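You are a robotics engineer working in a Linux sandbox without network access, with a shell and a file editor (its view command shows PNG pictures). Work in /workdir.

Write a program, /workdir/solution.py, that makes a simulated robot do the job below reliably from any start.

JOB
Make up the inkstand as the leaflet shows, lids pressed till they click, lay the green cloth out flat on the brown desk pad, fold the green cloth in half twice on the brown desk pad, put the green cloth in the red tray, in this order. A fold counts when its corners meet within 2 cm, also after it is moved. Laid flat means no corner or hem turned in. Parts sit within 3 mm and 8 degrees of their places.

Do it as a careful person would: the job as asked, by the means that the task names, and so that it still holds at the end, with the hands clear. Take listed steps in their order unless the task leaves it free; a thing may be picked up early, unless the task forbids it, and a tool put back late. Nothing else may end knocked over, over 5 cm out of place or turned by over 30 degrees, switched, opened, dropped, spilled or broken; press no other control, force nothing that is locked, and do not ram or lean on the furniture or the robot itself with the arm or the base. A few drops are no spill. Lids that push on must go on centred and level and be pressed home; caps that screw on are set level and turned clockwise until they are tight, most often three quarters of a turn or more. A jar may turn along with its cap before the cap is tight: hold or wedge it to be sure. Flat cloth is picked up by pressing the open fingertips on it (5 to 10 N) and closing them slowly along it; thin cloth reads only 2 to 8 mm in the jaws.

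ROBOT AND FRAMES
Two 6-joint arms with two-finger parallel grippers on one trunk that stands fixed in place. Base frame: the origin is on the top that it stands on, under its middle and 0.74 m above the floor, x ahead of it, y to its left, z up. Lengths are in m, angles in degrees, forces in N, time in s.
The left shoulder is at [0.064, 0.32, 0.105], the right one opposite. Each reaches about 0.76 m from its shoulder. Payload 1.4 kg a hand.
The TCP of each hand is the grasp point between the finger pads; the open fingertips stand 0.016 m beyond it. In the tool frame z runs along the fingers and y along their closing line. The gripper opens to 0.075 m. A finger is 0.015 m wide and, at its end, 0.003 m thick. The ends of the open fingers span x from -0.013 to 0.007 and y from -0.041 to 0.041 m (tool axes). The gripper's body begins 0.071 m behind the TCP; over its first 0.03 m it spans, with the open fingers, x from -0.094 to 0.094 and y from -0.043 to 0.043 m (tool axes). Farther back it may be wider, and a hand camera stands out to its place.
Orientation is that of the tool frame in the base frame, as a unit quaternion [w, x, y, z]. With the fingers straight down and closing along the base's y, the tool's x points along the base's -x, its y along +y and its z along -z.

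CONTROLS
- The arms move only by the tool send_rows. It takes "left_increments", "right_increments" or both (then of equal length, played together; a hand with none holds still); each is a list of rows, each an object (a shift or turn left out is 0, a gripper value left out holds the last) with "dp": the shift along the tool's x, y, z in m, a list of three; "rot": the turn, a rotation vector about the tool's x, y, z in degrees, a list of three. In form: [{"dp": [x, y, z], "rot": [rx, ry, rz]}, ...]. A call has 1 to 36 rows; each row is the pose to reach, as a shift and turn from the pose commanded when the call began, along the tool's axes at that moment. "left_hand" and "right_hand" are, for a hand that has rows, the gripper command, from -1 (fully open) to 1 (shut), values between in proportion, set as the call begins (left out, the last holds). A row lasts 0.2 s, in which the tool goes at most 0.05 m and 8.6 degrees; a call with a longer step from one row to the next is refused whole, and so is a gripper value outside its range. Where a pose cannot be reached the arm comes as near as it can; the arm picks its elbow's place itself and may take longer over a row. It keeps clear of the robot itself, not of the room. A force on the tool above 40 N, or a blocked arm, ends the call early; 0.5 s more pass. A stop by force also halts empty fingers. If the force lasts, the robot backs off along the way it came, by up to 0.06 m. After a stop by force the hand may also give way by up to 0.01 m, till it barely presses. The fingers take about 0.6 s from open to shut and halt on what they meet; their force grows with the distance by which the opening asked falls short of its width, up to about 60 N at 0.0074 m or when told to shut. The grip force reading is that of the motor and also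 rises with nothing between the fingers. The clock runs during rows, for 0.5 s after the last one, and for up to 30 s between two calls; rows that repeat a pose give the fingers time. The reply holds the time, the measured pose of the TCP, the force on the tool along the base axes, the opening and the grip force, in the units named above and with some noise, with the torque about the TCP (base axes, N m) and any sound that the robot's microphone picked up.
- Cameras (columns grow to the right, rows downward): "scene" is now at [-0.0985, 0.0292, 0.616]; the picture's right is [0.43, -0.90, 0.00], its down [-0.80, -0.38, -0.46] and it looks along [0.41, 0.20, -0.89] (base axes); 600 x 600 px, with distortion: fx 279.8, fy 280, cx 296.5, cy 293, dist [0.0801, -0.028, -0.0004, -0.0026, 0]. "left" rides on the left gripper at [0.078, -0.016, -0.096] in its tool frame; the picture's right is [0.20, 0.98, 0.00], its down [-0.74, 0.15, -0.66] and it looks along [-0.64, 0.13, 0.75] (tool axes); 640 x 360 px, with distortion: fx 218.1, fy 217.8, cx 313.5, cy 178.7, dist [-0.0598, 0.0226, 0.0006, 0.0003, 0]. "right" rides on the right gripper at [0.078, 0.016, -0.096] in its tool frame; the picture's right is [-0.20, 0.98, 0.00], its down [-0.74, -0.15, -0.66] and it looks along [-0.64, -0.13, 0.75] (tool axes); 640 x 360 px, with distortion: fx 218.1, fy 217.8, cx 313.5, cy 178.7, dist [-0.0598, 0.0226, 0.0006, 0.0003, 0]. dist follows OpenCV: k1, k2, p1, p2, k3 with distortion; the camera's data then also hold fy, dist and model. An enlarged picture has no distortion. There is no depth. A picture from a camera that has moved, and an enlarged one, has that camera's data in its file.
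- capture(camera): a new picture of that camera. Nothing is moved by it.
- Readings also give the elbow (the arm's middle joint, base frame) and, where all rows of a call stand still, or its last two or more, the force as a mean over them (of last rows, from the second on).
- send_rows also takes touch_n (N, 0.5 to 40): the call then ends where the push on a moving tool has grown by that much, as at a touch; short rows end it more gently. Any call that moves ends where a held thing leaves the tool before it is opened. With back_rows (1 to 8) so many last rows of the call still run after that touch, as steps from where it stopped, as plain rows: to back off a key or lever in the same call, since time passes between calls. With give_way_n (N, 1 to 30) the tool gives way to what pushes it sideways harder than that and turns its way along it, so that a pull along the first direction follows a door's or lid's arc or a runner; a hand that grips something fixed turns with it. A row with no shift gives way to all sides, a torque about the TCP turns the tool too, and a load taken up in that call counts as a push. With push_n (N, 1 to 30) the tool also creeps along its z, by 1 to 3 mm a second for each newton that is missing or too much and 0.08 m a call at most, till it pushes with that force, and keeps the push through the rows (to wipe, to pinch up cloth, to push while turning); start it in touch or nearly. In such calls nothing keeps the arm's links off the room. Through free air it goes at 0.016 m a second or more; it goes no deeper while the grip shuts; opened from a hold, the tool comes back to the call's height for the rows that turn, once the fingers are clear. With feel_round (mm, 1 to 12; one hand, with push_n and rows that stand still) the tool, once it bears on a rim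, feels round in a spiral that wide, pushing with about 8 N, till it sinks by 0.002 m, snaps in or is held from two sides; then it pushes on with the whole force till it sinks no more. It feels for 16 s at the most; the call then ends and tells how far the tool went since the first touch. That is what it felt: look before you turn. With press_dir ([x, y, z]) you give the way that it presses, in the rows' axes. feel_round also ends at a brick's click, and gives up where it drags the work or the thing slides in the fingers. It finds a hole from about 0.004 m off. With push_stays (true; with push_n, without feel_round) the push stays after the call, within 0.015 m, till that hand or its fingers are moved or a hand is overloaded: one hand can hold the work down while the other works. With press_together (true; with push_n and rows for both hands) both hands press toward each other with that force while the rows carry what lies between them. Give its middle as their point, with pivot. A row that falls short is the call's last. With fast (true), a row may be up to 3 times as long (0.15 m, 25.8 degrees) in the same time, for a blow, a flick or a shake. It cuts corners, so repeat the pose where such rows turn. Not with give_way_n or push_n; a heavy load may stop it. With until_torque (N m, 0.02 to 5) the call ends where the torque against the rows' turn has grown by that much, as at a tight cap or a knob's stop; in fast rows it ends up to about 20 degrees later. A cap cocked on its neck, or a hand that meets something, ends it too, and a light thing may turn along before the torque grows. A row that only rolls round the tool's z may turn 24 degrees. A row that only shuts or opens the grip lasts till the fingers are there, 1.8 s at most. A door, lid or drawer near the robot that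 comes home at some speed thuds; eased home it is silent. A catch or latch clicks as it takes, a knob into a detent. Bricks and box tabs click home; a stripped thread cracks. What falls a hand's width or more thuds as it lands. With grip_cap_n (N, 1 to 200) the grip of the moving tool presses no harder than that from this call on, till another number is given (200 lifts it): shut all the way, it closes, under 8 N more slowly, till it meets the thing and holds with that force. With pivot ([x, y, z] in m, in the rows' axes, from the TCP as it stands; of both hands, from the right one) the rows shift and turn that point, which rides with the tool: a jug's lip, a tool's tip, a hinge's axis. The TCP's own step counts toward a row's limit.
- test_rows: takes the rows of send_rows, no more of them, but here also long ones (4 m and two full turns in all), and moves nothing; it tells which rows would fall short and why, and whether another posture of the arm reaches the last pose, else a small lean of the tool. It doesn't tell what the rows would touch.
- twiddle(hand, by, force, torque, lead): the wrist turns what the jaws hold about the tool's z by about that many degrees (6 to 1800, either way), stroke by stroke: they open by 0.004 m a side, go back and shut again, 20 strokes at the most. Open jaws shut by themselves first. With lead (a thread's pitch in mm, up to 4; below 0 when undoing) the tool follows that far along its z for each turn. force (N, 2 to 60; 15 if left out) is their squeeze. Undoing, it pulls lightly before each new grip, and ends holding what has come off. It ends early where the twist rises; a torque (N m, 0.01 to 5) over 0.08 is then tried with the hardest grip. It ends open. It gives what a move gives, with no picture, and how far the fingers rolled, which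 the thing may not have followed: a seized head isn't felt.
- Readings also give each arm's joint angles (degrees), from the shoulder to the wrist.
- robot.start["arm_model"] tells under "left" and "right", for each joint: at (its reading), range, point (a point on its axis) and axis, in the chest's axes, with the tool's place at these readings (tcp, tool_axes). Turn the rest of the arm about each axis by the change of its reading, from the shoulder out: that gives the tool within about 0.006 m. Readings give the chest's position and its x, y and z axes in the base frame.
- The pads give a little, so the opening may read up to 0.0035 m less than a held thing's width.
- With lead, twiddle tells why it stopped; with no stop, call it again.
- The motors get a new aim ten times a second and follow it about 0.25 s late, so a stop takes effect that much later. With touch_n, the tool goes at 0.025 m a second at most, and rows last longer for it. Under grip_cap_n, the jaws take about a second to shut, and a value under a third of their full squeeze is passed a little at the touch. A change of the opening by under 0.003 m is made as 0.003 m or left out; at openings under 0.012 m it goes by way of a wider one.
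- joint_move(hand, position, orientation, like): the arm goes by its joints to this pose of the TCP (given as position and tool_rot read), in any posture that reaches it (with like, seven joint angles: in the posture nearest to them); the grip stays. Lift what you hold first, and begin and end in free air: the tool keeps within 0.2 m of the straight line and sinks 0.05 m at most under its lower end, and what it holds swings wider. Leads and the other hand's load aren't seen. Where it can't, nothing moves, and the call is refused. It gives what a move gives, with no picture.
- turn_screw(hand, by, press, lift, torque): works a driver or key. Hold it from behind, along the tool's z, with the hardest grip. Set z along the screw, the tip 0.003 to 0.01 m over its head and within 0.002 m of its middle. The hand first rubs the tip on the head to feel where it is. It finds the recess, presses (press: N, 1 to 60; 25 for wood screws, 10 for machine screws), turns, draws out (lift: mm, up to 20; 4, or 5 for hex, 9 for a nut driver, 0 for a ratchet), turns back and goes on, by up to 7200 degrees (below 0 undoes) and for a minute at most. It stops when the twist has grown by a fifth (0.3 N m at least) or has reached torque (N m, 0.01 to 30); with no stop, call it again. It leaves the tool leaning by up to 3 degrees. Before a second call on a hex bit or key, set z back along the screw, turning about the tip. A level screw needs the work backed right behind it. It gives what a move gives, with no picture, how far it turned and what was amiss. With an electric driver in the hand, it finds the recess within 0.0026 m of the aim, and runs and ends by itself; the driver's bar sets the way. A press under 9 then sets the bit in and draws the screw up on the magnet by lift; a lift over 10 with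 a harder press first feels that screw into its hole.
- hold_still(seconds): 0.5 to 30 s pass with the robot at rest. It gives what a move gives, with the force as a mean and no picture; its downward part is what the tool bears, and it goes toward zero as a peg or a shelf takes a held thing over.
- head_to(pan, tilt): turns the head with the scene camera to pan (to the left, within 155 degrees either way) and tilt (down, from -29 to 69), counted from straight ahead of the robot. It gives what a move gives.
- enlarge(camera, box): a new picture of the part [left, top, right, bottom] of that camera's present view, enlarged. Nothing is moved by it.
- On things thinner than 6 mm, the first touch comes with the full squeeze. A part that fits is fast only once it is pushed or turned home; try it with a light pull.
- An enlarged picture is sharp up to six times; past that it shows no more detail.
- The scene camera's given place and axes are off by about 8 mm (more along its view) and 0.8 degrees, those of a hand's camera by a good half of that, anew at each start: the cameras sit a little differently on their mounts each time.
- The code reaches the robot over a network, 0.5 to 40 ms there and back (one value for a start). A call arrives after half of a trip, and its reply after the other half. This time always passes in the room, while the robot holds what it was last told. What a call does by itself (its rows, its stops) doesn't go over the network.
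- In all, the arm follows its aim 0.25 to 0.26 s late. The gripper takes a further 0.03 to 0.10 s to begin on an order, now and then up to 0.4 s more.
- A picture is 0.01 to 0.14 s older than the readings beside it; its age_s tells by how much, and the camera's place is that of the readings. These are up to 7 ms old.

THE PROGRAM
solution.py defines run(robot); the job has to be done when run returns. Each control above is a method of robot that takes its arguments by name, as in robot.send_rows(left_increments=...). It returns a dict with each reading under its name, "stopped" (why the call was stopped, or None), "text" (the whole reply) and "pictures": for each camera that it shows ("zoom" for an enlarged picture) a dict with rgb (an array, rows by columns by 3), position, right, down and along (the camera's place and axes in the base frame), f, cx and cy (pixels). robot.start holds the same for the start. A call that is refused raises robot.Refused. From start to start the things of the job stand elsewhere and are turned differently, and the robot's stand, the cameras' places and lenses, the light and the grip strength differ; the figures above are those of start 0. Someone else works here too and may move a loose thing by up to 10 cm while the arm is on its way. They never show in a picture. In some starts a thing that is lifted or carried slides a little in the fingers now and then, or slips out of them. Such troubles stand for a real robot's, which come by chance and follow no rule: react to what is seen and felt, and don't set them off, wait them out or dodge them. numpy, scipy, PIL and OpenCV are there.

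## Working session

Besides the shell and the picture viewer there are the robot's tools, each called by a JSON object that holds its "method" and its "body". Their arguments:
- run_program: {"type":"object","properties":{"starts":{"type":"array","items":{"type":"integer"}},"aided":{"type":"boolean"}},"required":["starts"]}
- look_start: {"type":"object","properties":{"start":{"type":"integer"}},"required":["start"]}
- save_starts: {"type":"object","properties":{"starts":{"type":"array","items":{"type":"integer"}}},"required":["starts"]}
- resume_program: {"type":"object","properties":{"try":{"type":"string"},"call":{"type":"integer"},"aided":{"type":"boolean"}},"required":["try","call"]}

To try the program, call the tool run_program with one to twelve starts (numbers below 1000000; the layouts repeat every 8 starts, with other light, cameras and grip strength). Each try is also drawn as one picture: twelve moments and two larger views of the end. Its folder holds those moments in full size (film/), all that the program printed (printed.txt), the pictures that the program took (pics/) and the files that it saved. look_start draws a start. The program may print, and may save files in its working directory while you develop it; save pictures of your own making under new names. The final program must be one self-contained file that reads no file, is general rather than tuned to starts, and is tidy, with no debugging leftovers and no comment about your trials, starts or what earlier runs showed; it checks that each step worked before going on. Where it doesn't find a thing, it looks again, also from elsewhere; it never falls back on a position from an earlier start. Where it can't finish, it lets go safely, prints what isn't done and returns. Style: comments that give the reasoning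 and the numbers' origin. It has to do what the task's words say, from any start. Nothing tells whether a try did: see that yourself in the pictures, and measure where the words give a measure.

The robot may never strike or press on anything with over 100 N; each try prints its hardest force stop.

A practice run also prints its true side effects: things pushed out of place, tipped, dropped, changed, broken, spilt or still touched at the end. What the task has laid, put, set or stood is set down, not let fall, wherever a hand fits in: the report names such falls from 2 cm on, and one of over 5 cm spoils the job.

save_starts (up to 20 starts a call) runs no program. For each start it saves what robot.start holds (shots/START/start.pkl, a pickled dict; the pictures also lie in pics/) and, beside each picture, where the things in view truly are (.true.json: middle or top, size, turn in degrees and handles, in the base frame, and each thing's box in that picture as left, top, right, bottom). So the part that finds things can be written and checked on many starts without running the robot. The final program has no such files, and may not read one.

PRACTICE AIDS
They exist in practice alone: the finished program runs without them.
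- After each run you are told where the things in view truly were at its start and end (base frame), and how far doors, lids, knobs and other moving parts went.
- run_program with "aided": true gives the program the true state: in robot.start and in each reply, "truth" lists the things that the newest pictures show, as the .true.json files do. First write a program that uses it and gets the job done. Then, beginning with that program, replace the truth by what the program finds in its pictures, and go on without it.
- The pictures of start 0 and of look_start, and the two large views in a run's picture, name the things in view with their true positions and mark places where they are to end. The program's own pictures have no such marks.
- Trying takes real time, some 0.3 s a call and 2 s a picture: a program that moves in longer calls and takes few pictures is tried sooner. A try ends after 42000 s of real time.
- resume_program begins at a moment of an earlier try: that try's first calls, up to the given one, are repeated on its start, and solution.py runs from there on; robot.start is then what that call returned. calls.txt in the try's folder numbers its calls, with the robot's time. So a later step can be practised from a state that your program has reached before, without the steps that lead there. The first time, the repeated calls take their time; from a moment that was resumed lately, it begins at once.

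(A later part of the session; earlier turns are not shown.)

```bash
cd /workdir && cat src/f_ink.py src/g_ink.py
```

```text
# ------------------------------------------------------- inkstand: shapes

# All sizes were measured in calibrated pictures. The base's x runs along it, its rail is at +y.
BASE_TOP, BASE_SIZE = 0.024, (0.236, 0.080)
BASE_OUTLINE = np.concatenate(
    [segment([-0.118, -0.04, BASE_TOP], [0.118, -0.04, BASE_TOP], 60), arc(0, 0, BASE_TOP, 0.0128, 24, 0, -360),
     segment([0.118, -0.04, BASE_TOP], [0.118, 0.02, BASE_TOP], 16),
     segment([-0.118, 0.02, BASE_TOP], [-0.118, -0.04, BASE_TOP], 16)]
    + [polygon(rectangle(x, 0, BASE_TOP, 0.0396, 0.0396)[::-1], 10) for x in (-0.048, 0.048)]
    + [arc(x, 0, BASE_TOP, 0.0108, 24, 0, -360) for x in (-0.098, 0.098)])
BASE_BALLS = np.concatenate([chain([-0.10, y, 0.02, 0.025], [0.10, y, 0.02, 0.025], 8) for y in (-0.02, 0.02)])
PALE_WOOD = np.array([0.8, 0.7, -0.5])  # brighter and yellower than both the holes and the desk
HOLE_FLOOR, TRAY_FLOOR = 0.012, 0.005
WORK = Plan((0.0, 0.28), (0.44, 0.80), 0.002)  # the desk beside the left arm
# What sets a part off from its ground, as weights for the logarithms of red, green and blue.
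TINTS = {'red': [1.0, -0.6, -0.4], 'blue': [-1.0, 0.1, 0.9], 'gold': [0.5, 0.5, -1.0],
         'copper': [1.0, -0.5, -0.5], 'steel': [0.0] * 3, 'glossy': [0.0] * 3}


def colours(view):
    """How surely each pixel has each colour; the ramps lie between the hues measured on the things."""
    hue, bright = hues(view, 0.8), np.log(blur(view.rgb.max(-1), 0.8) + 3)
    grey = (length(hue) < 0.4) & (bright > np.median(bright))
    a, b = np.moveaxis(hue - (commonest(hue[grey], 0.04) if grey.any() else 0), -1, 0)
    bright -= np.percentile(bright, 70)

    def ramp(value, start, end):
        return np.clip((value - start) / (end - start), 0, 1).astype(np.float32)

    lit = ramp(bright, -1.7, -1.3)
    return {'red': ramp(a + b, 0.15, 0.35) * ramp(a, 0.15, 0.3) * lit, 'blue': ramp(b - a, 0.2, 0.35) * lit,
            'gold': ramp(-b - a, 0.25, 0.45) * lit, 'copper': ramp(a, 0.35, 0.48) * ramp(a + b, 0.45, 0.25) * lit,
            'dark': ramp(bright, -0.5, -1.0), 'steel': ramp(np.hypot(a, b), 0.35, 0.2) * ramp(bright, -0.6, -0.2)}


class Part:
    """A part of the inkstand: its shape (in mm), where it is and where it belongs.

    slot is its place along the base; host is the part that it goes on or in, if not the base.
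    """

    def __init__(self, kind, colour, slot, host=None):
        self.kind, self.slot, self.host = kind, slot, host
        self.name = '%s %s' % (colour, kind)
        self.where, self.seated = None, False
        self.entry, self.home = BASE_TOP, HOLE_FLOOR  # heights of its foot on entering and when home
        self.edges = []  # inner edges that show besides its outline
        # Each sign is a colour, whether it must or must not show, and the points where.
        if kind == 'inkwell':
            self.width, self.height, self.grasp = 0.038, 0.043, 0.017
            self.body = np.r_[rectangle(0, 0, 0, 0.0374, 0.0374), rectangle(0, 0, 0.0338, 0.0374, 0.0374)]
            self.edges = [('glossy', lathe((9.75, 34), (9.75, 41.3))), ('glossy', lathe((6.9, 43.1)))]
            self.signs = [(colour, 1, lathe((16, 4), (16, 30))), (colour, 0, lathe((5, 41))), (colour, 0, lathe((42, 17)))]
        elif kind == 'lid':
            self.width, self.height, self.grasp = 0.028, 0.019, 0.003
            self.body = lathe((13.9, 0), (13.9, 14.3), (11, 16.6), (6, 18.3), (1, 19))
            self.signs = [(colour, 1, lathe((11, 3), (11, 13), (4, 10))), (colour, 0, lathe((24, 9)))]
            self.entry, self.home = HOLE_FLOOR + 0.043, HOLE_FLOOR + 0.034
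        elif kind == 'socket':
            self.width, self.height, self.grasp = 0.020, 0.034, 0.017
            self.body = lathe((9.4, 0), (10, 3), (10, 34))
            self.edges = [('glossy', lathe((10, 34))), ('glossy', lathe((6, 34)))]
            self.signs = [(colour, 1, lathe((8.2, 34))), ('dark', 1, lathe((4, 34)))]
        elif kind == 'shaker':
            self.width, self.height, self.grasp = 0.024, 0.045, 0.021
            self.body = lathe((11.4, 0), (11.9, 2), (11.9, 40), (8.4, 44.8))
            self.signs = [(colour, 1, lathe((9, 4), (9, 22), (8, 40))), (colour, 0, lathe((22, 22)))]
        else:
            self.width, self.height, self.grasp = 0.012, 0.122, 0.062
            self.body = lathe((5.2, 26), (6, 45), (6, 95), (3.6, 119), (1.5, 121.6))
            self.signs = [(colour, 1, lathe((3, 45), (3, 70), (3, 95), (1, 115))), (colour, 0, lathe((16, 55), (14, 100)))]
            self.entry, self.home = HOLE_FLOOR + 0.034, HOLE_FLOOR + 0.006
        self.edges = [(colour, self.body)] + self.edges

    def balls(self, where=(0, 0, 0)):
        radius = min(self.width / 2, 0.009)
        spots = rectangle(0, 0, 0, *[self.width - 2 * radius] * 2) * (1.1 if self.kind == 'inkwell' else 0.75)
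        levels = np.linspace(radius, self.height - radius, 2 + int(self.height / 0.02))
        return np.c_[placed(np.concatenate([at(spots, z) for z in levels]), where), np.full(4 * len(levels), radius)]

    def likeness(self, view, shades, spots):
        """From 0 to 1, how much the picture looks as if the part stood on each of these spots."""
        score = 1.0
        for colour, wanted, points in self.signs:
            uv = view.project(spots[..., None, :] + points[::6])
            share = sample(shades[colour], uv) * view.inside(uv)
            score = score * (share.mean(-1) ** 2 if wanted else 1 - share.mean(-1))
        return score

    def fit(self, view, hidden, where, sd, frame=(np.zeros(3), np.eye(3))):
        """Lay the part's edges on a picture, starting from a place that is given in some frame."""
        def pixels(points, x):
            return view.project(placed(points, x) @ frame[1].T + frame[0])

        outline = np.concatenate([contour(body, pixels(body, where), 48) for _, body in self.edges])
        tints = np.repeat([TINTS[colour] for colour, _ in self.edges], 48, 0)
        return EdgeFit(view, lambda x: pixels(outline, x), where, np.diag(np.square(sd)), tints, hidden, 0.3)

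    def sightings(self, view, hidden):
        """Fits of parts like this one that stand in a picture; where it is expected, less proof will do."""
        shades = {colour: shade * (1 - hidden) for colour, shade in colours(view).items()}
        score, found = blur(self.likeness(view, shades, at(WORK.xy, TRAY_FLOOR)), 0.7), []
        square, lean = self.kind == 'inkwell', 2.5 if self.kind == 'pen' else 0.01  # pens have play in their holes
        sd = np.array([0.002, 0.002, 10 if square else 0.01, 0.0002, lean, lean])
        for _ in range(3):
            spot, sure = WORK.xy[np.unravel_index(score.argmax(), score.shape)], score.max()
            if sure < 0.08:
                break
            score[length(WORK.xy - spot) < 0.025] = 0
            fit = max((self.fit(view, hidden, [*spot, yaw, TRAY_FLOOR, 0, 0], sd)
                       for yaw in ((0, 30, 60) if square else (0,))), key=lambda fit: fit.count)
            fit = self.fit(view, hidden, fit.x, sd * 0.5)
            expected = self.where is not None and length(self.where[:2] - fit.x[:2]) < 0.01
            if fit.share + sure < 1.0: LOG('   sight', self.name, fit.x[:3], 'sure %.2f share %.2f' % (sure, fit.share), expected, ERR(self, fit.x))
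            if fit.share + sure > (0.6 if expected else 0.9) and fit.found.mean() > (0.35 if expected else 0.5):
                found.append(fit)
        return found


# ----------------------------------------------------- inkstand: assembly

# Places (x, y, yaw) from which the hand looks over the desk, as high as it gets with its fingers down.
LOOKOUTS = [(0.33, 0.54, 0), (0.25, 0.55, 0), (0.10, 0.55, 0), (0.30, 0.56, 90), (0.28, 0.44, 90),
            (0.15, 0.68, 10), (0.12, 0.50, 90), (0.33, 0.42, -30), (0.25, 0.65, 45)]
LOOKOUT_HEIGHT = 0.17


def leaflet_parts():
    """The parts in the leaflet's order. With the rail behind, it has blue on the left and red on the right."""
    wells = [Part('inkwell', 'red', 0.048), Part('inkwell', 'blue', -0.048)]
    sockets = [Part('socket', 'steel', 0.098), Part('socket', 'steel', -0.098)]
    lids = [Part('lid', 'gold', well.slot, well) for well in wells]
    pens = [Part('pen', colour, socket.slot, socket) for colour, socket in zip(('red', 'blue'), sockets)]
    return wells + lids + sockets + [Part('shaker', 'copper', 0.0)] + pens


class Inkstand:
    """Makes up the inkstand with the left arm, the only one that reaches it."""

    def __init__(self, rig):
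        self.rig, self.arm, self.parts = rig, rig.left, leaflet_parts()
        self.base = self.carried = None

    def note(self, part, where):
        part.where = where
        self.rig.obstacles.pop(part, None)
        if where is not None:
            self.rig.obstacles[part] = part.balls(where)

    def note_base(self, where):
        self.base = where
        for part in self.parts:
            if part.seated:
                self.note(part, self.seat(part, part.home))

    def seat(self, part, z):
        return np.r_[placed([part.slot, 0, 0], self.base)[:2], self.base[2], z, 0, 0]

    def bulk(self):
        """Points around the carried part, in the tool's axes."""
        part = self.carried
        return np.r_[at(part.body, 0), part.body, [[0, 0, part.height]]] @ self.held[1].T + self.held[0]

    def behind_hand(self, view):
        hidden = self.arm.fingers_in(view)
        if self.carried:
            hidden = np.maximum(hidden, grown(silhouette(self.arm.from_tool(view), self.bulk()), 4))
        return hidden

    def behind_seated(self, view, base):
        hidden = self.behind_hand(view)
        for part in self.parts:
            if part.seated and base is not None:
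                cover = placed(placed(part.body, (part.slot, 0, 0, part.home)), base)
                hidden = np.maximum(hidden, grown(silhouette(view, np.r_[cover, at(cover, BASE_TOP)]), 4))
        return hidden

    def fit_base(self, view, where, sd):
        hidden = self.behind_seated(view, where)
        return EdgeFit(view, lambda x: view.project(placed(BASE_OUTLINE, x)), np.r_[where[:3], 0, 0, 0],
                       np.diag(np.square([sd, sd, sd * 400, 0.0007, 0.25, 0.25])), PALE_WOOD, hidden, 0.25)

    def sight_base(self, view):
        where, score = locate(view, BASE_OUTLINE, BASE_TOP, PALE_WOOD, 0.25, WORK, np.arange(0, 360, 2.0))
        fit = max((self.fit_base(view, where + [0, 0, flip], 0.002) for flip in (0, 180)), key=lambda fit: fit.count)
        DEBUG_FIT('base %.2f' % score, fit)
        if fit.count > 80 and fit.share > 0.75:
            self.note_base(fit.x)

    def sight_parts(self, view, name):
        """Note where the loose parts of this name stand; returns those that the picture shows."""
        loose, seen = [part for part in self.parts if part.name == name and not part.seated], []
        for fit in loose[0].sightings(view, self.behind_seated(view, self.base)):
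            on_base = self.base is not None and (
                np.abs((fit.x[:2] - self.base[:2]) @ rot('z', self.base[2])[:2, :2]) < np.divide(BASE_SIZE, 2) + 0.008).all()
            if loose and not on_base:
                part = min(loose, key=lambda part: 0.015 if part.where is None else length(part.where[:2] - fit.x[:2]))
                self.note(part, fit.x)
                loose.remove(part)
                seen.append(part)
        return seen

    def survey(self, wanted=()):
        """Look around until the base and the wanted parts are found."""
        for lookout in LOOKOUTS + [None]:
            missing = sorted({part.name for part in wanted if part.where is None})
            if not missing and self.base is not None:
                return
            if lookout is None:
                raise Trouble('the %s is not to be found' % (missing + ['base'])[0])
            self.arm.go(*self.arm.raised((at(lookout, 0.0), down(lookout[2])), LOOKOUT_HEIGHT),
                        opening=None if self.carried else FULL_OPENING)
            view = self.arm.look()
            if self.base is None:
                self.sight_base(view)
            for name in missing:
                self.sight_parts(view, name)
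            if len(wanted) == 1: SAVE('survey', view.rgb); LOG('survey', lookout, TRUE(wanted[0]))

    def gripping(self, part, where, yaw, pitch, rise=0.0):
        """The hand's pose on a part, with the lower corners of its fingers at the part's grasp height."""
        R = down(yaw, pitch)
        low = min((R @ [x, 0, TIP])[2] for x in (HEEL, TOE))
        spot = placed([0, 0, part.grasp], where)
        return at(spot - R @ [-0.001, 0, 0.008], spot[2] - low + rise), R

    def plan(self, part):
        """The hand's pitch and its yaws at the tray and at the base that leave the most room at both."""
        arm, seat, opening = self.arm, self.seat(part, part.home), part.width + 0.016
        hidden = {key: self.rig.obstacles.pop(key) for key in (part, part.host) if key in self.rig.obstacles}

        def comfort(where, yaw, pitch):
            ease = min(arm.ease(self.gripping(part, where, yaw, pitch, rise), None, opening) for rise in (0, 0.025, 0.05))
            return min(ease, 1.5) - (wrap(yaw - arm.outward(where)) / 200) ** 2 - (pitch / 35) ** 2

        options = []
        for pitch in range(-15, 36, 5):
            if part.kind == 'inkwell':
                twist = wrap(seat[2] - part.where[2], 90)
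                pairs = [(yaw, yaw + twist) for yaw in part.where[2] + np.arange(0, 360, 90)]
            else:
                pairs = [[max(arm.outward(where) + np.arange(-100, 101, 10), key=lambda yaw: comfort(where, yaw, pitch))
                          for where in (part.where, seat)]]
            options += [(min(comfort(part.where, a, pitch), comfort(seat, b, pitch)), pitch, a, b) for a, b in pairs]
        self.rig.obstacles.update(hidden)
        LOG('plan', part.name, np.round(max(options), 2))
        if max(options)[0] < -0.5:
            raise Trouble('the hand cannot get at the %s' % part.name)
        return max(options)[1:]

    def grasp(self, part, where, yaw):
        """Come down on a part, grip it and lift it."""
        arm = self.arm
        arm.move(*self.gripping(part, where, yaw, self.pitch), 0.015)
        arm.grip(0.0, 6, grip_cap_n=58)
        self.note(part, None)
        LOG('picked', part.name, arm.width, ERR(part, where))
        if not -0.0045 < arm.width - part.width < 0.002:  # the pads give by up to 3.5 mm
            raise Trouble('the fingers have missed the %s' % part.name)
        # The part's frame in the tool's axes, turned so that its x runs along the fingers' faces.
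        (p, R), (foot, axes) = arm.pose, pose_of(where)
        lean = np.degrees(axes[:2, 2] @ toward(yaw))  # across the fingers they have set it upright
        self.carried, self.held = part, (R.T @ (foot - p) * [1, 0, 1], R.T @ rot('z', yaw) @ rot('y', lean))
        arm.load = carried(part.balls(), self.held)
        self.rise()

    def rise(self):
        self.rig.travel({self.arm: [self.arm.raised(self.arm.goal, rise) for rise in (0.04, 0.072)]}, 0.015)

    def release(self, part):
        arm = self.arm
        self.carried, arm.load = None, arm.load[:0]
        for _ in range(3):
            with contextlib.suppress(Trouble):  # a stop by force halts the fingers as well
                arm.follow([(arm.goal[0] + UP * 0.002, arm.goal[1])] * 4, part.width + 0.012, rest=0)
                break
        self.rise()

    def pick(self, part):
        """Fetch a loose part. It may have been moved meanwhile, so it is sighted again from just above."""
        arm = self.arm
        for _ in range(4):
            self.survey([part])
            before, (self.pitch, yaw, self.yaw) = part.where, self.plan(part)
            arm.go(*arm.raised(self.gripping(part, before, yaw, self.pitch), 0.072), opening=part.width + 0.016)
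            view = arm.look()
            if part not in self.sight_parts(view, part.name):
                SAVE('unseen', view.rgb); LOG('unseen', TRUE(part))
                self.note(part, None)
            elif length(part.where[:2] - before[:2]) < 0.008:
                self.origin, self.first_yaw = part.where, yaw + wrap(part.where[2] - before[2], 90)
                return self.grasp(part, self.origin, self.first_yaw)
        raise Trouble('the %s is not where it was seen' % part.name)

    def bearing(self, part, foot):
        """The hand's pose that holds the part upright with its foot at this point."""
        yaw = self.base[2] + 90 * round((self.yaw - self.base[2]) / 90) if part.kind == 'inkwell' else self.yaw
        R = rot('z', yaw) @ self.held[1].T
        return foot - R @ self.held[0], R

    def foot(self):
        p, R = self.arm.pose
        return p + R @ self.held[0]

    def measure_held(self, part, view):
        """See how the part sits in the fingers. If it is not as it was gripped, it has slid along them."""
        local, hidden = self.arm.from_tool(view), self.arm.fingers_in(view, 0.001)
        fit, slid = (part.fit(local, hidden, np.zeros(6), sd, self.held) for sd in
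                     ([0.0015, 0.0005, 0.5, 0.0015, 0.2, 0.3], [0.003, 0.0005, 0.5, 0.006, 0.2, 3.0]))
        LOG('held', (fit.x * [1000, 1000, 1, 1000, 1, 1]).round(1), '%.2f %.2f' % (fit.share, slid.share), fit.count, slid.count, ERR(part, np.r_[self.foot()[:2], 0, self.foot()[2]]))
        if slid.count > 1.3 * fit.count and slid.share > 0.6:
            fit = slid
            DEBUG_FIT('slid', fit); LOG('SLID', (fit.x * [1000, 1000, 1, 1000, 1, 1]).round(1))
        if fit.share > 0.5:
            shift, twist = pose_of(fit.x)
            self.held = (self.held[0] + self.held[1] @ shift, self.held[1] @ twist)
        else: DEBUG_FIT('badheld', fit)

    def come_over(self, part):
        """Carry the part to above its seat, making sure that the base is still there."""
        arm = self.arm
        for _ in range(3):
            self.survey()
            arm.go(*arm.raised(self.bearing(part, at(self.seat(part, 0), 0)), 0.08))
            fit = self.fit_base(arm.look(), self.base, 0.002)
            if fit.count >= 20 and fit.share > 0.7:
                return self.note_base(fit.x)
            DEBUG_FIT('nobase', fit)
            self.base = None
        raise Trouble('the base is not where it was seen')

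    def take_aim(self, part):
        """Measure the held part and its seat in one picture, so that the arm's errors drop out."""
        arm, (p, R), seat = self.arm, self.arm.pose, self.seat(part, part.entry)
        view = arm.look(np.r_[self.bulk(), (placed(rectangle(0, 0, 0, 0.05, 0.05), seat) - p) @ R], 4)
        self.measure_held(part, view)
        if part.host:
            fit = part.host.fit(view, self.behind_hand(view), self.seat(part, HOLE_FLOOR),
                                [0.001, 0.001, 0.7, 0.0005, 0.2, 0.2])
            entry = placed([0, 0, part.entry - HOLE_FLOOR], fit.x)
        else:
            fit = self.fit_base(view, self.base, 0.001)
            entry = placed([part.slot, 0, part.entry], fit.x)
        if fit.share < 0.6: DEBUG_FIT('badseat', fit)
        return (entry if fit.share > 0.6 else pose_of(seat)[0]), view.p

    def steer(self, part, points):
        """Lead the part's foot through points, making up for what the joints' friction holds back."""
        extra = np.zeros(3)
        for point in points:
            self.arm.move(*self.bearing(part, point + extra), 0.004, free=False)
            extra[:2] += 0.8 * (point - self.foot())[:2]

    def insert(self, part):
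        """Put the carried part into its seat; it counts as in when it has sunk by half of the way."""
        arm, early = self.arm, 0.0
        for _ in range(3):
            arm.move(*self.bearing(part, at(self.seat(part, 0), part.entry + 0.02)), 0.015)
            entry, eye = self.take_aim(part)
            # One picture leaves open how far off things are. Meeting the rim too early or late tells it.
            aim = entry + early * (eye - entry) / (eye - entry)[2]
            self.steer(part, [aim + rise * UP for rise in (0.010, 0.005, 0.002)])
            press(arm, 8, 7)
            rim, enough = self.foot()[2], aim[2] - (part.entry - part.home) / 2
            LOG('  push', ((self.foot() - aim) * 1000).round(1))
            if rim > enough:
                arm.look(); LOG('  RIM', TRUE(part, True), 'yaw %.0f' % self.yaw)
                try:
                    push(arm, [arm.goal] * 7, 8, feel_round=4)
                except Trouble:  # it also stops on finding the hole
                    if arm.width < part.width / 2:
                        raise
                press(arm, 8, 7)
                LOG('  feel', ((self.foot() - aim) * 1000).round(1))
                enough = rim - (part.entry - part.home) / 2
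            if self.foot()[2] < enough:
                return
            early = np.clip(rim - entry[2], -0.003, 0.008)
        raise Trouble('the %s does not go in' % part.name)

    def bear_down(self):
        """Press ever harder until a click is heard, and ease off again."""
        for force in (16, 23, 30, 30, 4):
            if force < 10 or not self.rig.clicked:
                with contextlib.suppress(Trouble):  # with the joints' friction, 30 N may read as the limit of 40
                    push(self.arm, [self.arm.goal] * 5, force)
                LOG('  bear', force, self.rig.clicked, self.arm.force)

    def click(self, part):
        """Press a lid home: first as it is held, and should the fingers slide, with their tips on its top."""
        arm, top = self.arm, self.foot() + part.height * UP
        self.bear_down()
        self.release(part)
        if not self.rig.clicked:
            R = arm.lean(top, self.yaw)[1]
            arm.move(top + 0.01 * UP - R @ [(TOE + HEEL) / 2, 0, TIP], R, 0.012, opening=0.0)
            press(arm, 8)
            self.bear_down(); LOG('  top', self.rig.clicked, ((arm.tips - top) * 1000).round(1))
            self.rise()

    def place(self, part):
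        """Seat the carried part. A lid that has not clicked, or a part that stands askew, is taken up again."""
        arm = self.arm
        for _ in range(3):
            self.come_over(part)
            self.rig.clicked = False
            self.insert(part)
            where = np.r_[self.foot()[:2], self.base[2], part.home, 0, 0]
            if part.kind == 'lid':
                self.click(part)
                part.seated = self.rig.clicked
            else:
                self.release(part)
                view = arm.look()
                fit = part.fit(view, arm.fingers_in(view), where, [0.0012, 0.0012, 1, 0.003, 1.5, 1.5])
                part.seated = fit.share > 0.38  # of its outline; over 0.5 when it sits right, under 0.3 when it leans
                if fit.share < 0.5: DEBUG_FIT('after', fit)
                LOG('placed', part.name, 'share %.2f z %.4f' % (fit.share, fit.x[3]), fit.x[4:].round(), TRUE(part, True))
            if part.seated:
                return self.note_base(self.base)
            self.grasp(part, where, self.yaw)
        raise Trouble('the %s does not sit right' % part.name)

    def back_off(self, part):
        """After a mishap, stand a part that is still held where it came from, and take the hand up."""
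        arm = self.arm
        if self.carried and arm.width > part.width / 2:
            if self.foot()[2] < 0.07:
                self.rise()
            R = rot('z', self.first_yaw) @ self.held[1].T
            pose = (pose_of(self.origin)[0] + 0.004 * UP - R @ self.held[0], R)
            arm.go(*arm.raised(pose, 0.07))
            arm.move(*pose, 0.012)
            press(arm, 5)
        if arm.tips[2] < 0.09:
            self.release(part)
        self.carried, arm.load = None, arm.load[:0]

    def study_base(self):
        """Refine the arm's model where it matters most, from views (along, z, yaw, pitch) of the base's holes."""
        arm, model = self.arm, self.rig.model
        model.add('base', self.base[:3], [0.005, 0.005, 1.5])
        views = [(0.0, 0.09, -60, 0), (0.02, 0.08, 0, 0), (-0.01, 0.10, 50, 0), (0.08, 0.09, 0, 12)]
        poses = [(placed([along, 0, z], self.base), down(arm.outward(self.base) + yaw, pitch)) for along, z, yaw, pitch in views]
        learn_from(arm, poses, 'base', BASE_OUTLINE, PALE_WOOD, 0.25)
        self.base = np.r_[model['base'], 0, 0, 0]

    def make_up(self):
        self.survey(self.parts)
        del self.rig.obstacles['parts tray']  # each part is now known by itself
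        self.study_base()
        for part in self.parts:
            for _ in range(6):
                try:
                    self.pick(part)
                    self.place(part)
                    break
                except MISHAPS as trouble:
                    SAVE('trouble', self.arm.look().rgb); MARK(self.rig, 'ink%d' % _calls[0], ink=([(p.where, p.seated) for p in self.parts], self.base))
                    LOG('TROUBLE', trouble, WHERE(trouble), self.arm.width, self.arm.tips, TRUE(part))
                    with contextlib.suppress(Trouble):
                        self.back_off(part)
                    if 'not to be found' in str(trouble): break
            else:
                raise Trouble('the %s is not in its place' % part.name)
        self.rig.obstacles['parts tray'] = beside_pad(self.rig, 0.04)
        self.rig.obstacles['base'] = carried(BASE_BALLS, pose_of(self.base))
        step_aside(self.rig)
```

```bash
cd /workdir && cat src/c_rig.py src/dbg.py
```

```text
# ------------------------------------------------------------------- arms

FULL_OPENING = 0.076  # m of opening for a gripper command of -1; the jaws stop at 0.075
TIP = 0.016           # the fingertips stand this far beyond the TCP
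TOE, HEEL = 0.006, -0.008  # the flat end of a finger along the tool's x, felt by pressing it down aslant
# Each start has its own errors. The arm: six joint offsets and the sag of three joints (degrees)
# and a shift of the whole (m). A camera: turn (degrees) and shift (m) on its mount, and its lens.
ARM_SD = [1.2, 1.0, 1.0, 3.0, 3.0, 3.0, 0.7, 1.2, 1.2, 0.012, 0.012, 0.006]
HAND_CAMERA_SD = [0.5] * 3 + [0.006] * 3 + [0.006] * 3
HEAD_CAMERA_SD = [0.9] * 3 + [0.010] * 3 + [0.006] * 3
PLAY_SD = [0.08, 0.08, 0.08, 0.2, 0.2, 0.2]  # degrees; backlash, different after every move
TIPS = np.array([0.004, 0.0, TIP])  # the point between the very ends of the fingers
BACK = -0.025  # the hands stay ahead of this x; behind the arms stands the leaflet
POLE = np.r_[[[0, 0, 0.02, 0.055]], chain([0, 0, 0.06, 0.036], [-0.16, 0, 0.58, 0.036], 16)]  # bears the head
FOOT_PLATE = np.concatenate([chain([x, 0.205, 0, 0.012], [x, 0.395, 0, 0.012], 12) for x in (0.035, 0.06, 0.082)])  # the left arm's


def over(tips, R):
    """The pose that puts the fingertips at this point."""
    return np.asarray(tips, float) - R @ TIPS, R


def between(a, b, share):
    return a[0] + (b[0] - a[0]) * share, a[1] @ turn(turn_of(a[1].T @ b[1]) * share)


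def rows_for(a, b, step):
    """Rows needed between two poses; 7 degrees a row stay under the limit of 8.6."""
    return max(1, int(np.ceil(max(length(b[0] - a[0]) / step, length(turn_of(a[1].T @ b[1])) / 7))))


def true_joints(q, errors):
    """Joint angles as they truly are, from those read. A joint sags as its load reaches out."""
    upper, fore, hand = np.radians([q[1], q[1] + q[2] - ELBOW_STRAIGHT, q[1] + q[2] + q[3]])
    hand_out = np.sin(hand) * np.sin(np.radians(q[4]))
    fore_out = np.sin(fore) - 1 + 0.3 * hand_out
    sag = errors[6:9] * [np.sin(upper) - 0.3 + 0.7 * fore_out, fore_out, hand_out]
    return q + errors[:6] + np.r_[0, sag, 0, 0]


class Posture:
    """An arm in some pose, and its room to each limit: 1 or more is comfortable, at 0 it is met.

    The robot keeps clear of itself by its readings, so that part is judged by them too.
    """

    def __init__(self, arm, pose, opening=None):
        self.pose, read = pose, arm.as_read(pose)
        shape = hand_balls(arm.side, arm.opening if opening is None else opening)
        hand, links, (upper, fore) = carried(shape, pose), link_balls(arm.side, *pose), link_balls(arm.side, *read)
        self.balls = np.concatenate([hand, *links])
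        self.as_read = np.r_[carried(shape, read), upper, fore]
        q, short = inverse(arm.side, *read), length(arm.truly(read)[0] - pose[0])
        joints = np.r_[np.minimum(q - RANGES[:, 0], RANGES[:, 1] - q), q[2] - ELBOW_STRAIGHT - 10 - 1000 * short]
        bulky, laden = hand[hand[:, 3] > 0.015], np.r_[hand, links[1], carried(arm.load, pose)]
        desk, leaflet = (bulky[:, 2] - bulky[:, 3]).min(), (hand[:, 0] - hand[:, 3]).min() - BACK
        things = min([gap(laden, balls) for balls in arm.rig.obstacles.values()] + [desk, leaflet])
        self.room = np.r_[joints / 8, gap(self.as_read[:len(shape)], np.r_[upper, POLE]) / 0.015, things / 0.01]

    def apart(self, other):
        """Room to the other arm; the balls may fall short of its true shape by 10 mm."""
        return min(gap(self.balls, other.balls) / 0.018, gap(self.as_read, other.as_read) / 0.022)


class Arm:
    """One arm. All poses that go in and out are true ones; only aim and read are the motors'."""

    def __init__(self, rig, side):
        self.rig, self.side = rig, side
        start = rig.robot.start
        self.take_readings(start)
        self.aim, self.opening = self.read, self.width
        self.load = np.zeros((0, 4))  # balls that fill what it holds, in the tool's axes
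        self.yaw, self.tilt = 0.0, (0, 0, 0)  # how it last stood on the cloth
        self.inner = 0  # the side, along the tool's y, of the finger that lies under scooped cloth
        model, camera = start['arm_model'][side], View(start['pictures'][side])
        R = Rotation.from_matrix(np.array(model['tool_axes']).T).as_matrix()
        self.mount = (R.T @ (camera.p - self.read[0]), R.T @ camera.R)
        self.lens = camera.moved(*self.mount)  # the whole picture, in the tool's axes
        self.unknowns = [side + ' arm', side + ' camera']
        rig.model.add(self.unknowns[0], 0.0, ARM_SD)
        rig.model.add(self.unknowns[1], 0.0, HAND_CAMERA_SD)

    def take_readings(self, reply):
        w, x, y, z = reply[self.side + '_tool_rot']
        self.read = (np.array(reply[self.side + '_position'], float), Rotation.from_quat([x, y, z, w]).as_matrix())
        self.width = reply[self.side + '_width']
        self.force = np.array(reply[self.side + '_ft_force'], float)

    def truly(self, pose):
        errors = self.rig.model[self.unknowns[0]]
        p, R = forward(self.side, true_joints(inverse(self.side, *pose), errors))
        return p + errors[9:], R

    def as_read(self, pose):
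        errors = self.rig.model[self.unknowns[0]]
        wanted = inverse(self.side, pose[0] - errors[9:], pose[1])
        q = wanted
        for _ in range(3):
            q = q + wanted - true_joints(q, errors)
        return forward(self.side, q)

    @property
    def pose(self):
        return self.truly(self.read)

    @property
    def goal(self):
        return self.truly(self.aim)

    @property
    def tips(self):
        p, R = self.pose
        return p + R @ TIPS

    @property
    def spot(self):
        p, R = self.goal
        return p + sole(R)

    @property
    def other(self):
        return self.rig.right if self is self.rig.left else self.rig.left

    def outward(self, point):
        return heading(np.asarray(point)[:2] - FOOT[self.side][:2])

    @property
    def posture(self):
        return Posture(self, self.goal)

    def ease(self, pose, other=None, opening=None):
        posture = Posture(self, pose, opening)
        return min(posture.room.min(), posture.apart(other) if other else np.inf)

    def lean(self, tips, yaw, pitch=0):
        """The pose for the fingertips at this point that leans in or out no more than it must."""
        out = self.outward(tips)
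        wanted = down(np.clip(wrap(yaw - out), -105, 105), pitch)
        tried = []
        for tilt in sorted(range(-60, 101, 3), key=abs):
            pose = over(tips, rot('z', out) @ rot('y', -tilt) @ wanted)
            tried.append((self.ease(pose), pose))
            if tried[-1][0] >= 1:
                break
        return max(tried, key=lambda option: option[0])[1]

    def raised(self, pose, rise):
        """A pose this much higher. The wrist cannot keep the fingers down up there, so they may lean out."""
        tips, out = pose[0] + pose[1] @ TIPS + rise * UP, self.outward(pose[0])
        for tilt in range(0, 60, 2):
            high = over(tips, rot('z', out) @ rot('y', -tilt) @ rot('z', -out) @ pose[1])
            if inverse(self.side, *self.as_read(high))[3] < RANGES[3, 1] - 4:
                break
        return high

    def line(self, p, R=None, step=0.03, start=None):
        start = start or self.goal
        end = (np.asarray(p, float), start[1] if R is None else R)
        n = rows_for(start, end, step)
        return [between(start, end, k / n) for k in range(1, n + 1)]

    def sweep(self, p, R, step=0.035, start=None):
        """Poses on the way along which all joints turn evenly, so that none meets its limit."""
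        a, b = (inverse(self.side, *self.as_read(pose)) for pose in (start or self.goal, (np.asarray(p, float), R)))
        n = 2
        while True:
            poses = [forward(self.side, a + (b - a) * k / n) for k in range(n + 1)]
            worst = max(max(length(u[0] - v[0]) / step, length(turn_of(u[1].T @ v[1])) / 7)
                        for u, v in zip(poses, poses[1:]))
            if worst <= 1:
                return [self.truly(pose) for pose in poses[1:]]
            n = max(n + 1, int(n * worst))

    def way(self, p, R, start=None):
        """A clear way through free air: one sweep, or else two by the shortest of many detours."""
        ends, other = [start or self.goal, (np.asarray(p, float), R)], self.other.posture
        a, b = (inverse(self.side, *self.as_read(pose)) for pose in ends)
        least = min(1.0, *(self.ease(pose, other) for pose in ends)) - 0.15
        lowest = min((p + R @ TIPS)[2] for p, R in ends) - 0.015

        def clear(q):
            pose = self.truly(forward(self.side, q))
            return (pose[0] + pose[1] @ TIPS)[2] > lowest and self.ease(pose, other) > least

        def open_between(a, b):
            return all(map(clear, np.linspace(a, b, 2 + int(np.abs(b - a).max() / 2.5))))

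        if open_between(a, b):
            return self.sweep(*ends[1], start=ends[0])
        rng = np.random.default_rng(0)
        detours = a + (b - a) * rng.random((600, 6)) + rng.normal(size=(600, 6)) * np.linspace(5, 45, 600)[:, None]
        for q in sorted(detours, key=lambda q: length(q - a) + length(q - b)):
            if (RANGES[:, 0] < q).all() and (q < RANGES[:, 1]).all() and open_between(q, a) and open_between(q, b):
                first = self.sweep(*self.truly(forward(self.side, q)), start=ends[0])
                return first + self.sweep(*ends[1], start=first[-1])
        raise Trouble('the %s arm finds no clear way' % self.side)

    def go(self, p, R, **options):
        return self.follow(self.way(p, R), **options)

    def follow(self, poses, opening=None, **options):
        return self.rig.play({self: poses}, {} if opening is None else {self: opening}, **options)

    def move(self, p, R=None, step=0.03, **options):
        return self.follow(self.line(p, R, step), **options)

    def swing(self, p, R, **options):
        return self.follow(self.sweep(p, R), **options)

    def grip(self, opening, rows=3, **options):
        return self.follow([self.goal] * rows, opening, rest=0, **options)

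    def camera(self, view, x):
        """The view as it truly is, given x: the errors of arm and camera and the joints' play."""
        p, R = forward(self.side, true_joints(view.joints, x[:12]) + x[21:27])
        p = p + x[9:12]
        seen = view.moved(p + R @ (self.mount[0] + x[15:18]), R @ turn(x[12:15]) @ self.mount[1], x[18:21])
        seen.tool = (p, R)
        return seen

    def from_tool(self, view, x=None):
        """The view in the tool's axes."""
        x = self.rig.model[self.unknowns[1]] if x is None else x
        return view.moved(self.mount[0] + x[3:6], turn(x[:3]) @ self.mount[1], x[6:9])

    def look(self, points=None, border=10):
        """A picture from the hand; with points (in the tool's axes), enlarged around them."""
        view = self.rig.shoot(self.side, self.from_tool(self.lens), points, border)
        return self.adopt(view)

    def adopt(self, view):
        R = view.R @ self.mount[1].T
        view.joints, view.width = inverse(self.side, view.p - R @ self.mount[0], R), self.width
        return self.camera(view, np.r_[self.rig.model.belief(self.unknowns)[0], np.zeros(6)])

    def fingers_in(self, view, grow=0.002):
        """An image that is 1 where the gripper hides the view (hulls measured in its pictures)."""
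        mask, local = np.zeros(view.rgb.shape[:2], np.float32), self.from_tool(view)
        finger = np.array([[0.007, 0, 0.017], [0.007, 0.004, 0.017], [0.0, 0, 0.017], [0.009, 0.008, -0.006],
                           [0.009, 0.027, -0.052], [0.009, 0, -0.052], [-0.035, 0, -0.045], [-0.08, 0, -0.07],
                           [-0.03, 0.03, -0.08], [-0.015, 0, -0.012]])
        hulls = [(finger + [0, view.width / 2, 0]) * [1, s, 1] for s in (-1, 1)]
        hulls.append(np.array([[x, y, z] for y in (-0.07, 0.07) for x, z in ((-0.095, -0.066), (0.0, -0.11))]))
        for hull in hulls:
            corners = cv2.convexHull(np.round(np.clip(local.project(hull), -9999, 9999)).astype(np.int32))
            cv2.fillConvexPoly(mask, corners, 1.0)
            cv2.polylines(mask, [corners], True, 1.0, 1 + int(2 * grow * view.f[0] / 0.12))
        return mask


class Rig:
    """The robot, with a model of the errors of its arms and cameras that it fits as it looks."""

    def __init__(self, robot):
        self.robot, self.model, self.obstacles, self.clicked = robot, Estimate(), {}, False
        self.pad_colours, self.brink, self.rehearsing = {}, None, False
        self.model.add('head camera', 0.0, HEAD_CAMERA_SD)
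        self.left, self.right = Arm(self, 'left'), Arm(self, 'right')
        self.arms = (self.right, self.left)
        self.head = View(robot.start['pictures']['scene'])

    def play(self, paths, openings=None, rest=2, free=True, **options):
        """Move the arms along their lists of poses, together.

        rest rows let the lagging arms arrive. free says that the move ends touching nothing.
        """
        n = max(len(path) for path in paths.values()) + rest
        paths = {arm: [arm.as_read(pose) for pose in path] for arm, path in paths.items()}
        paths = {arm: path + path[-1:] * (n - len(path)) for arm, path in paths.items()}
        for arm, opening in (openings or {}).items():
            arm.opening = opening
            options[arm.side + '_hand'] = float(np.clip(1 - 2 * opening / FULL_OPENING, -1, 1))
        if self.rehearsing:
            for arm, path in paths.items():
                arm.aim, arm.read, arm.width = path[-1], path[-1], max(arm.opening, 0.002)
            return
        done = 0
        while done < n:
            # A call takes 36 rows, and a turn is told without ambiguity up to half a circle.
            count = 1
            while done + count < n and count < 36 and all(
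                    length(turn_of(arm.aim[1].T @ path[done + count][1])) < 165 for arm, path in paths.items()):
                count += 1
            rows = {arm.side + '_increments': [{'dp': (arm.aim[1].T @ (p - arm.aim[0])).tolist(),
                                                'rot': turn_of(arm.aim[1].T @ R).tolist()}
                                               for p, R in path[done:done + count]] for arm, path in paths.items()}
            try:
                reply = self.robot.send_rows(**rows, **options)
            except self.robot.Refused as refusal:
                raise Trouble(str(refusal)) from refusal
            done += count
            short = np.array(re.findall(r'short by ([\d.]+) m and ([\d.]+) deg', reply['text']) or [[9, 9]], float)
            reply['cut'] = bool(reply['stopped']) or ('out of reach' in reply['text'] and (short > [0.004, 6]).any())
            self.clicked |= any(sound in line for line in reply['text'].splitlines() if line.startswith('heard')
                                for sound in ('snap', 'click'))
            for arm in (self.left, self.right):
                arm.take_readings(reply)
            for arm, path in paths.items():
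                arm.aim = path[done - 1]
                # Stops and pushes shift the commanded pose unseen; at rest it is the pose read.
                astray = length(arm.aim[0] - arm.read[0]) > 0.002 or length(turn_of(arm.aim[1].T @ arm.read[1])) > 0.8
                if reply['cut'] or 'push_n' in options or (free and rest and done == n and astray):
                    arm.aim = arm.read
            if reply['cut']:
                raise Trouble(reply['stopped'] or 'a pose was out of reach')

    def can_do(self, action):
        """Whether the arms have room for all moves of an action, which is only thought through."""
        states, self.rehearsing = [dict(vars(arm)) for arm in self.arms], True
        try:
            action()
            return True
        except Trouble:
            return False
        finally:
            self.rehearsing = False
            for arm, state in zip(self.arms, states):
                vars(arm).update(state)

    def travel(self, stations, step=0.025, **options):
        """Take the arms through their lists of poses, reaching each station at the same moment."""
        paths = {arm: [arm.goal] for arm in stations}
        for poses in zip(*stations.values()):
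            n = max(rows_for(path[-1], pose, step) for path, pose in zip(paths.values(), poses))
            for path, pose in zip(paths.values(), poses):
                path += [between(path[-1], pose, k / n) for k in range(1, n + 1)]
        both = [list(map(Posture, self.arms, poses))
                for poses in zip(*(paths.get(arm, itertools.repeat(arm.goal)) for arm in self.arms))]
        room = [right.apart(left) for right, left in both]
        if min(room) < min(0.15, room[0] - 0.1):
            raise Trouble('the arms would meet')
        if self.rehearsing and (min(room) < 0.45 or min(each.room.min() for pair in both for each in pair) < 0.2):
            raise Trouble('the arms would have too little room to spare')
        return self.play({arm: path[1:] for arm, path in paths.items()}, **options)

    def shoot(self, camera, whole, points, border):
        if points is None:
            return View(self.robot.capture(camera=camera)['pictures'][camera])
        uv = whole.project(points).reshape(-1, 2)
        low, high = np.clip(uv.min(0) - border, 0, whole.size), np.clip(uv.max(0) + border, 0, whole.size)
        half = whole.size / 2 * max(((high - low) / whole.size).max(), 1 / 6)  # sharp up to six times
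        middle = np.clip((low + high) / 2, half, whole.size - half)
        box = np.round(np.r_[middle - half, middle + half]).astype(int).tolist()
        return View(self.robot.enlarge(camera=camera, box=box)['pictures']['zoom'])

    def turn_head(self, pan, tilt):
        self.robot.head_to(pan=pan, tilt=tilt)
        self.head = self.shoot('scene', self.head, None, 0)

    def head_camera(self, view, x):
        p, R = view.given
        return view.moved(p + R @ x[3:6], R @ turn(x[:3]), x[6:9])

    def look(self, points=None, border=6):
        """A picture from the head; with points, enlarged around them."""
        return self.adopt(self.shoot('scene', self.adopt(self.head), points, border))

    def adopt(self, view):
        view.given = (view.p, view.R)
        return self.head_camera(view, self.model['head camera'])




def push(arm, poses, force, opening=None, **options):
    return arm.follow(poses, opening, rest=0, push_n=force, press_dir=(arm.aim[1].T @ -UP).tolist(), **options)


def press(arm, force, rows=4):
    """Creep down until the hand bears with this force; it goes on pressing afterwards."""
    for _ in range(6):
        before = arm.tips[2]
        push(arm, [arm.goal] * rows, force)
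        if before - arm.tips[2] < 0.0015:
            return
# ---- development only
import time, pickle, os, sys
from PIL import Image
np.set_printoptions(precision=4, suppress=True, linewidth=220, legacy='1.25')
CAP = [2000]; _n = [0]; _log = open('log.txt', 'a'); _T0 = time.time(); _calls = [0]; _t = [0.0]; TRUTH = {}
def LOG(*a):
    print('[%d %.0fs]' % (_calls[0], _t[0]), *a, file=_log, flush=True)
def SAVE(name, im):
    _n[0] += 1
    Image.fromarray(np.clip(im, 0, 255).astype(np.uint8)).save('d%03d_%s.jpg' % (_n[0], name.split(' ')[0]), quality=88)
    return _n[0]
def DRAW(v, Es, sc=1):
    im = cv2.resize(np.clip(v.rgb if hasattr(v, 'rgb') else v, 0, 255).astype(np.uint8), None, fx=sc, fy=sc, interpolation=cv2.INTER_CUBIC)
    for E, col in zip(Es, [(0, 255, 0), (255, 0, 255), (0, 255, 255), (0, 0, 255)] * 9):
        for q in np.asarray(E).reshape(-1, 2):
            cv2.circle(im, tuple(int(round(t)) for t in np.clip((q + 0.5) * sc - 0.5, -9, 9999)), 1, col, -1)
    return im
def DEBUG_FIT(name, fit):
    uv = fit.outline(fit.x)[:, 0]
    im = DRAW(fit.view, [uv[fit.found], uv[~fit.found]])
    im[cv2.Canny((fit.hidden * 255).astype(np.uint8), 50, 100) > 0] = (0, 0, 255)
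    k = SAVE(name, im)
    LOG('fit', k, name, 'n', fit.count, 'share %.2f surprise %.1f rms %.2f' % (fit.share, fit.surprise, fit.misfit(fit.x).std() if fit.count else 0))
class Spy:
    def __init__(s, robot):
        s._r = robot; s.start = robot.start; s.Refused = robot.Refused; s.note(robot.start)
    def note(s, r):
        T = r.get('truth') or []
        if isinstance(T, dict): T = T.get('things', [])
        for n in set(t['name'] for t in T): TRUTH[n] = [t for t in T if t['name'] == n]
    def __getattr__(s, k):
        def f(**kw):
            if _t[0] > CAP[0]: raise SystemError('time cap')
            r = getattr(s._r, k)(**kw); _calls[0] += 1; _t[0] = r.get('t', _t[0]); s.note(r)
            if k not in ('capture', 'enlarge'):
                extra = [l for l in r['text'].split('\n') if not l.startswith(('left_', 'right_', 'chest', 'head', 't:', 'left joints allow', 'right joints allow', 'stops so far'))]
                if extra: LOG('   >>', k, extra)
                if any('would meet' in l or 'leant' in l for l in extra): LOG('   POSES', [r[a + b] for a in ('left', 'right') for b in ('_position', '_tool_rot', '_width')])
            return r
        return f
def CLOTH(tag=''):
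    for t in TRUTH.get('green cloth', []):
        LOG('CLOTH', tag, t.get('own_corners'), t.get('lies_open'), t.get('top_z'), {k: t[k] for k in t if k not in ('name', 'centre', 'corners', 'top_z', 'own_corners', 'lies_open', 'box')})
def MARK(rig, tag, **extra):
    m = rig.model
    pickle.dump(dict(model=(m.slots, m.x, m.prior, m.sd, m.cov), arms=[(a.aim, a.opening, a.mount, a.lens.__dict__) for a in (rig.left, rig.right)], head=rig.head.__dict__, start=rig.robot.start, calls=_calls[0], extra=extra, state=[{k: getattr(a, k) for k in ('yaw', 'tilt', 'inner') if hasattr(a, k)} for a in (rig.left, rig.right)], more={k: {n: b for n, b in v.items() if isinstance(n, str)} | {'%s %s' % (n.name, n.slot): b for n, b in v.items() if not isinstance(n, str) and 'ink' not in extra} if k == 'obstacles' else v for k, v in rig.__dict__.items() if k not in ('robot', 'model', 'left', 'right', 'head', 'arms')}), open('mark_%s.pkl' % tag, 'wb'))
    LOG('MARK', tag)
def RESUME(robot, path, call=0):
    d = pickle.load(open(path, 'rb')); robot = Spy(robot); robot.start = d['start']; rig = Rig(robot); m = rig.model
    m.slots, m.x, m.prior, m.sd, m.cov = d['model']; rig.head.__dict__ = d['head']; _calls[0] = call or d['calls']
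    r = robot.hold_still(seconds=0.5)
    for a, s in zip((rig.left, rig.right), d['arms']):
        a.aim, a.opening, a.mount, a.lens.__dict__ = s; a.take_readings(r)
    for a, s in zip((rig.left, rig.right), d.get('state', ())): a.__dict__.update(s)
    rig.__dict__.update(d.get('more', {}))
    return rig, d['extra']
PADBOX = at(np.array([[0, 0], [0.45, 0], [0.45, 0.42], [0.1, 0.42]]), 0.0)
def SHOT(rig, tag, z=0.0):
    v = rig.look(np.r_[PADBOX, at(np.array([[0.25, 0.15]]), z)]); SAVE(tag, v.rgb); CLOTH(tag); return v
def CORNERS():
    return np.array(TRUTH['green cloth'][0]['own_corners'])
def TEST(arm, poses):
    rows = [{'dp': (arm.aim[1].T @ (p - arm.aim[0])).tolist(), 'rot': turn_of(arm.aim[1].T @ R).tolist()} for p, R in map(arm.as_read, poses)]
    return arm.rig.robot._r.test_rows(**{arm.side + '_increments': rows})['text']
def PATCH(rig, tag, marks=(), z=0.002):
    P = Patch(rig, z); SHOWP(P, tag, marks); return P
def SHOWP(P, tag, marks=()):
    im = CLOTH_PLAN.picture(P.view, 0.002)[0]
    pts = [CLOTH_PLAN.pixel(P.rim[::3]), CLOTH_PLAN.pixel(CORNERS()) if TRUTH else []]
    im = DRAW(im * (170 / np.percentile(im[..., 0], 70)), pts)
    for q in pts[1]: cv2.circle(im, tuple(int(t) for t in q), 4, (255, 0, 255), 1)
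    for m in marks: cv2.circle(im, tuple(int(t) for t in CLOTH_PLAN.pixel(np.asarray(m))), 6, (0, 255, 255), 2)
    k = SAVE(tag, im[::-1, ::-1][30:480, 70:620]); CLOTH('%d %s area %.2f' % (k, tag, P.area / CLOTH_SIDE ** 2))
    pickle.dump((P.rim, P.view.__dict__, CORNERS() if TRUTH else None), open('patch%03d.pkl' % k, 'wb')) if 0 else None
HB = np.array([[0.38, 0.38, 0], [0.38, -0.05, 0.32], [0.38, 0.38, 0.32], [0.38, -0.05, 0.]])
def SEE(rig, tag, B=None):
    v = rig.look(HB if B is None else B); CLOTH(tag); SAVE(tag, DRAW(v, [[], v.project(CORNERS())] if TRUTH else [])[80:520]); return v
def NEAR(rig, tag, p, r=0.05):
    v = rig.look(np.asarray(p) + r * AROUND, 0); SAVE(tag, cv2.resize(v.rgb, (300, 300), interpolation=cv2.INTER_AREA) * 1.2); return v
def HAND(arm, tag):
    v = arm.look(TIPS + 0.04 * AROUND, 0); SAVE(tag, cv2.resize(v.rgb[:, 140:500], (300, 300), interpolation=cv2.INTER_AREA) * 1.2); return v
def HANDS(rig):
    return np.vstack([cv2.resize(arm.look(TIPS + [0, arm.inner * arm.width / 2, -0.01] + 0.035 * AROUND, 0).rgb[:, 140:500], (300, 300), interpolation=cv2.INTER_AREA) * 1.2 for arm in rig.arms])
TURN = [float(os.environ.get('TURN', 35))]
def WHERE(e):
    import traceback; return [f.name for f in traceback.extract_tb(e.__traceback__)][1:]
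TN = {'inkwell': 'inkwell', 'lid': 'inkwell lid', 'socket': 'pen socket', 'shaker': 'sand shaker', 'pen': 'desk pen'}
def ERR(part, where):
    c = placed([0, 0, part.height / 2], where); ts = TRUTH.get(TN[part.kind])
    if not ts: return ''
    t = min(ts, key=lambda t: length(t['centre'] - c))
    return 'err %s tilt %s' % (((c - t['centre']) * 1000).round(1), t.get('tilt')) + (' yaw %.1f' % wrap(where[2] - t['yaw'], 90) if part.kind == 'inkwell' else '')
def TRUE(part, seat=False):
    ts = TRUTH.get(TN[part.kind])
    if not ts: return ''
    if not seat: return [(t['centre'], t.get('tilt')) for t in ts]
    b = TRUTH['inkstand base'][0]
    cs = [placed([k * part.slot, 0, part.home + part.height / 2], [*b['centre'][:2], b['yaw']]) for k in (1, -1)]
    t, c = min(((t, cs[0]) for t in ts), key=lambda u: length(u[0]['centre'] - u[1]))
    return 'off %s tilt %s' % (((t['centre'] - c) * 1000).round(), t.get('tilt'))
def SPREAD(tag):
    if not TRUTH: return
    c = CORNERS(); LOG('SPREAD', tag, '%.0f' % (1000 * cdist(c, c).max()), ((c - c.mean(0)) * 1000).round().astype(int).tolist(), c.mean(0).round(3), TRUTH['green cloth'][0].get('top_z'))
def run(robot):
    import traceback
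    try: main(robot)
    except Exception as e: LOG('FAILED', repr(e), [(f.name, f.lineno) for f in traceback.extract_tb(e.__traceback__)][1:])
def START():
    return int(os.getcwd().split('start')[-1]) if 'start' in os.getcwd() else 0
```

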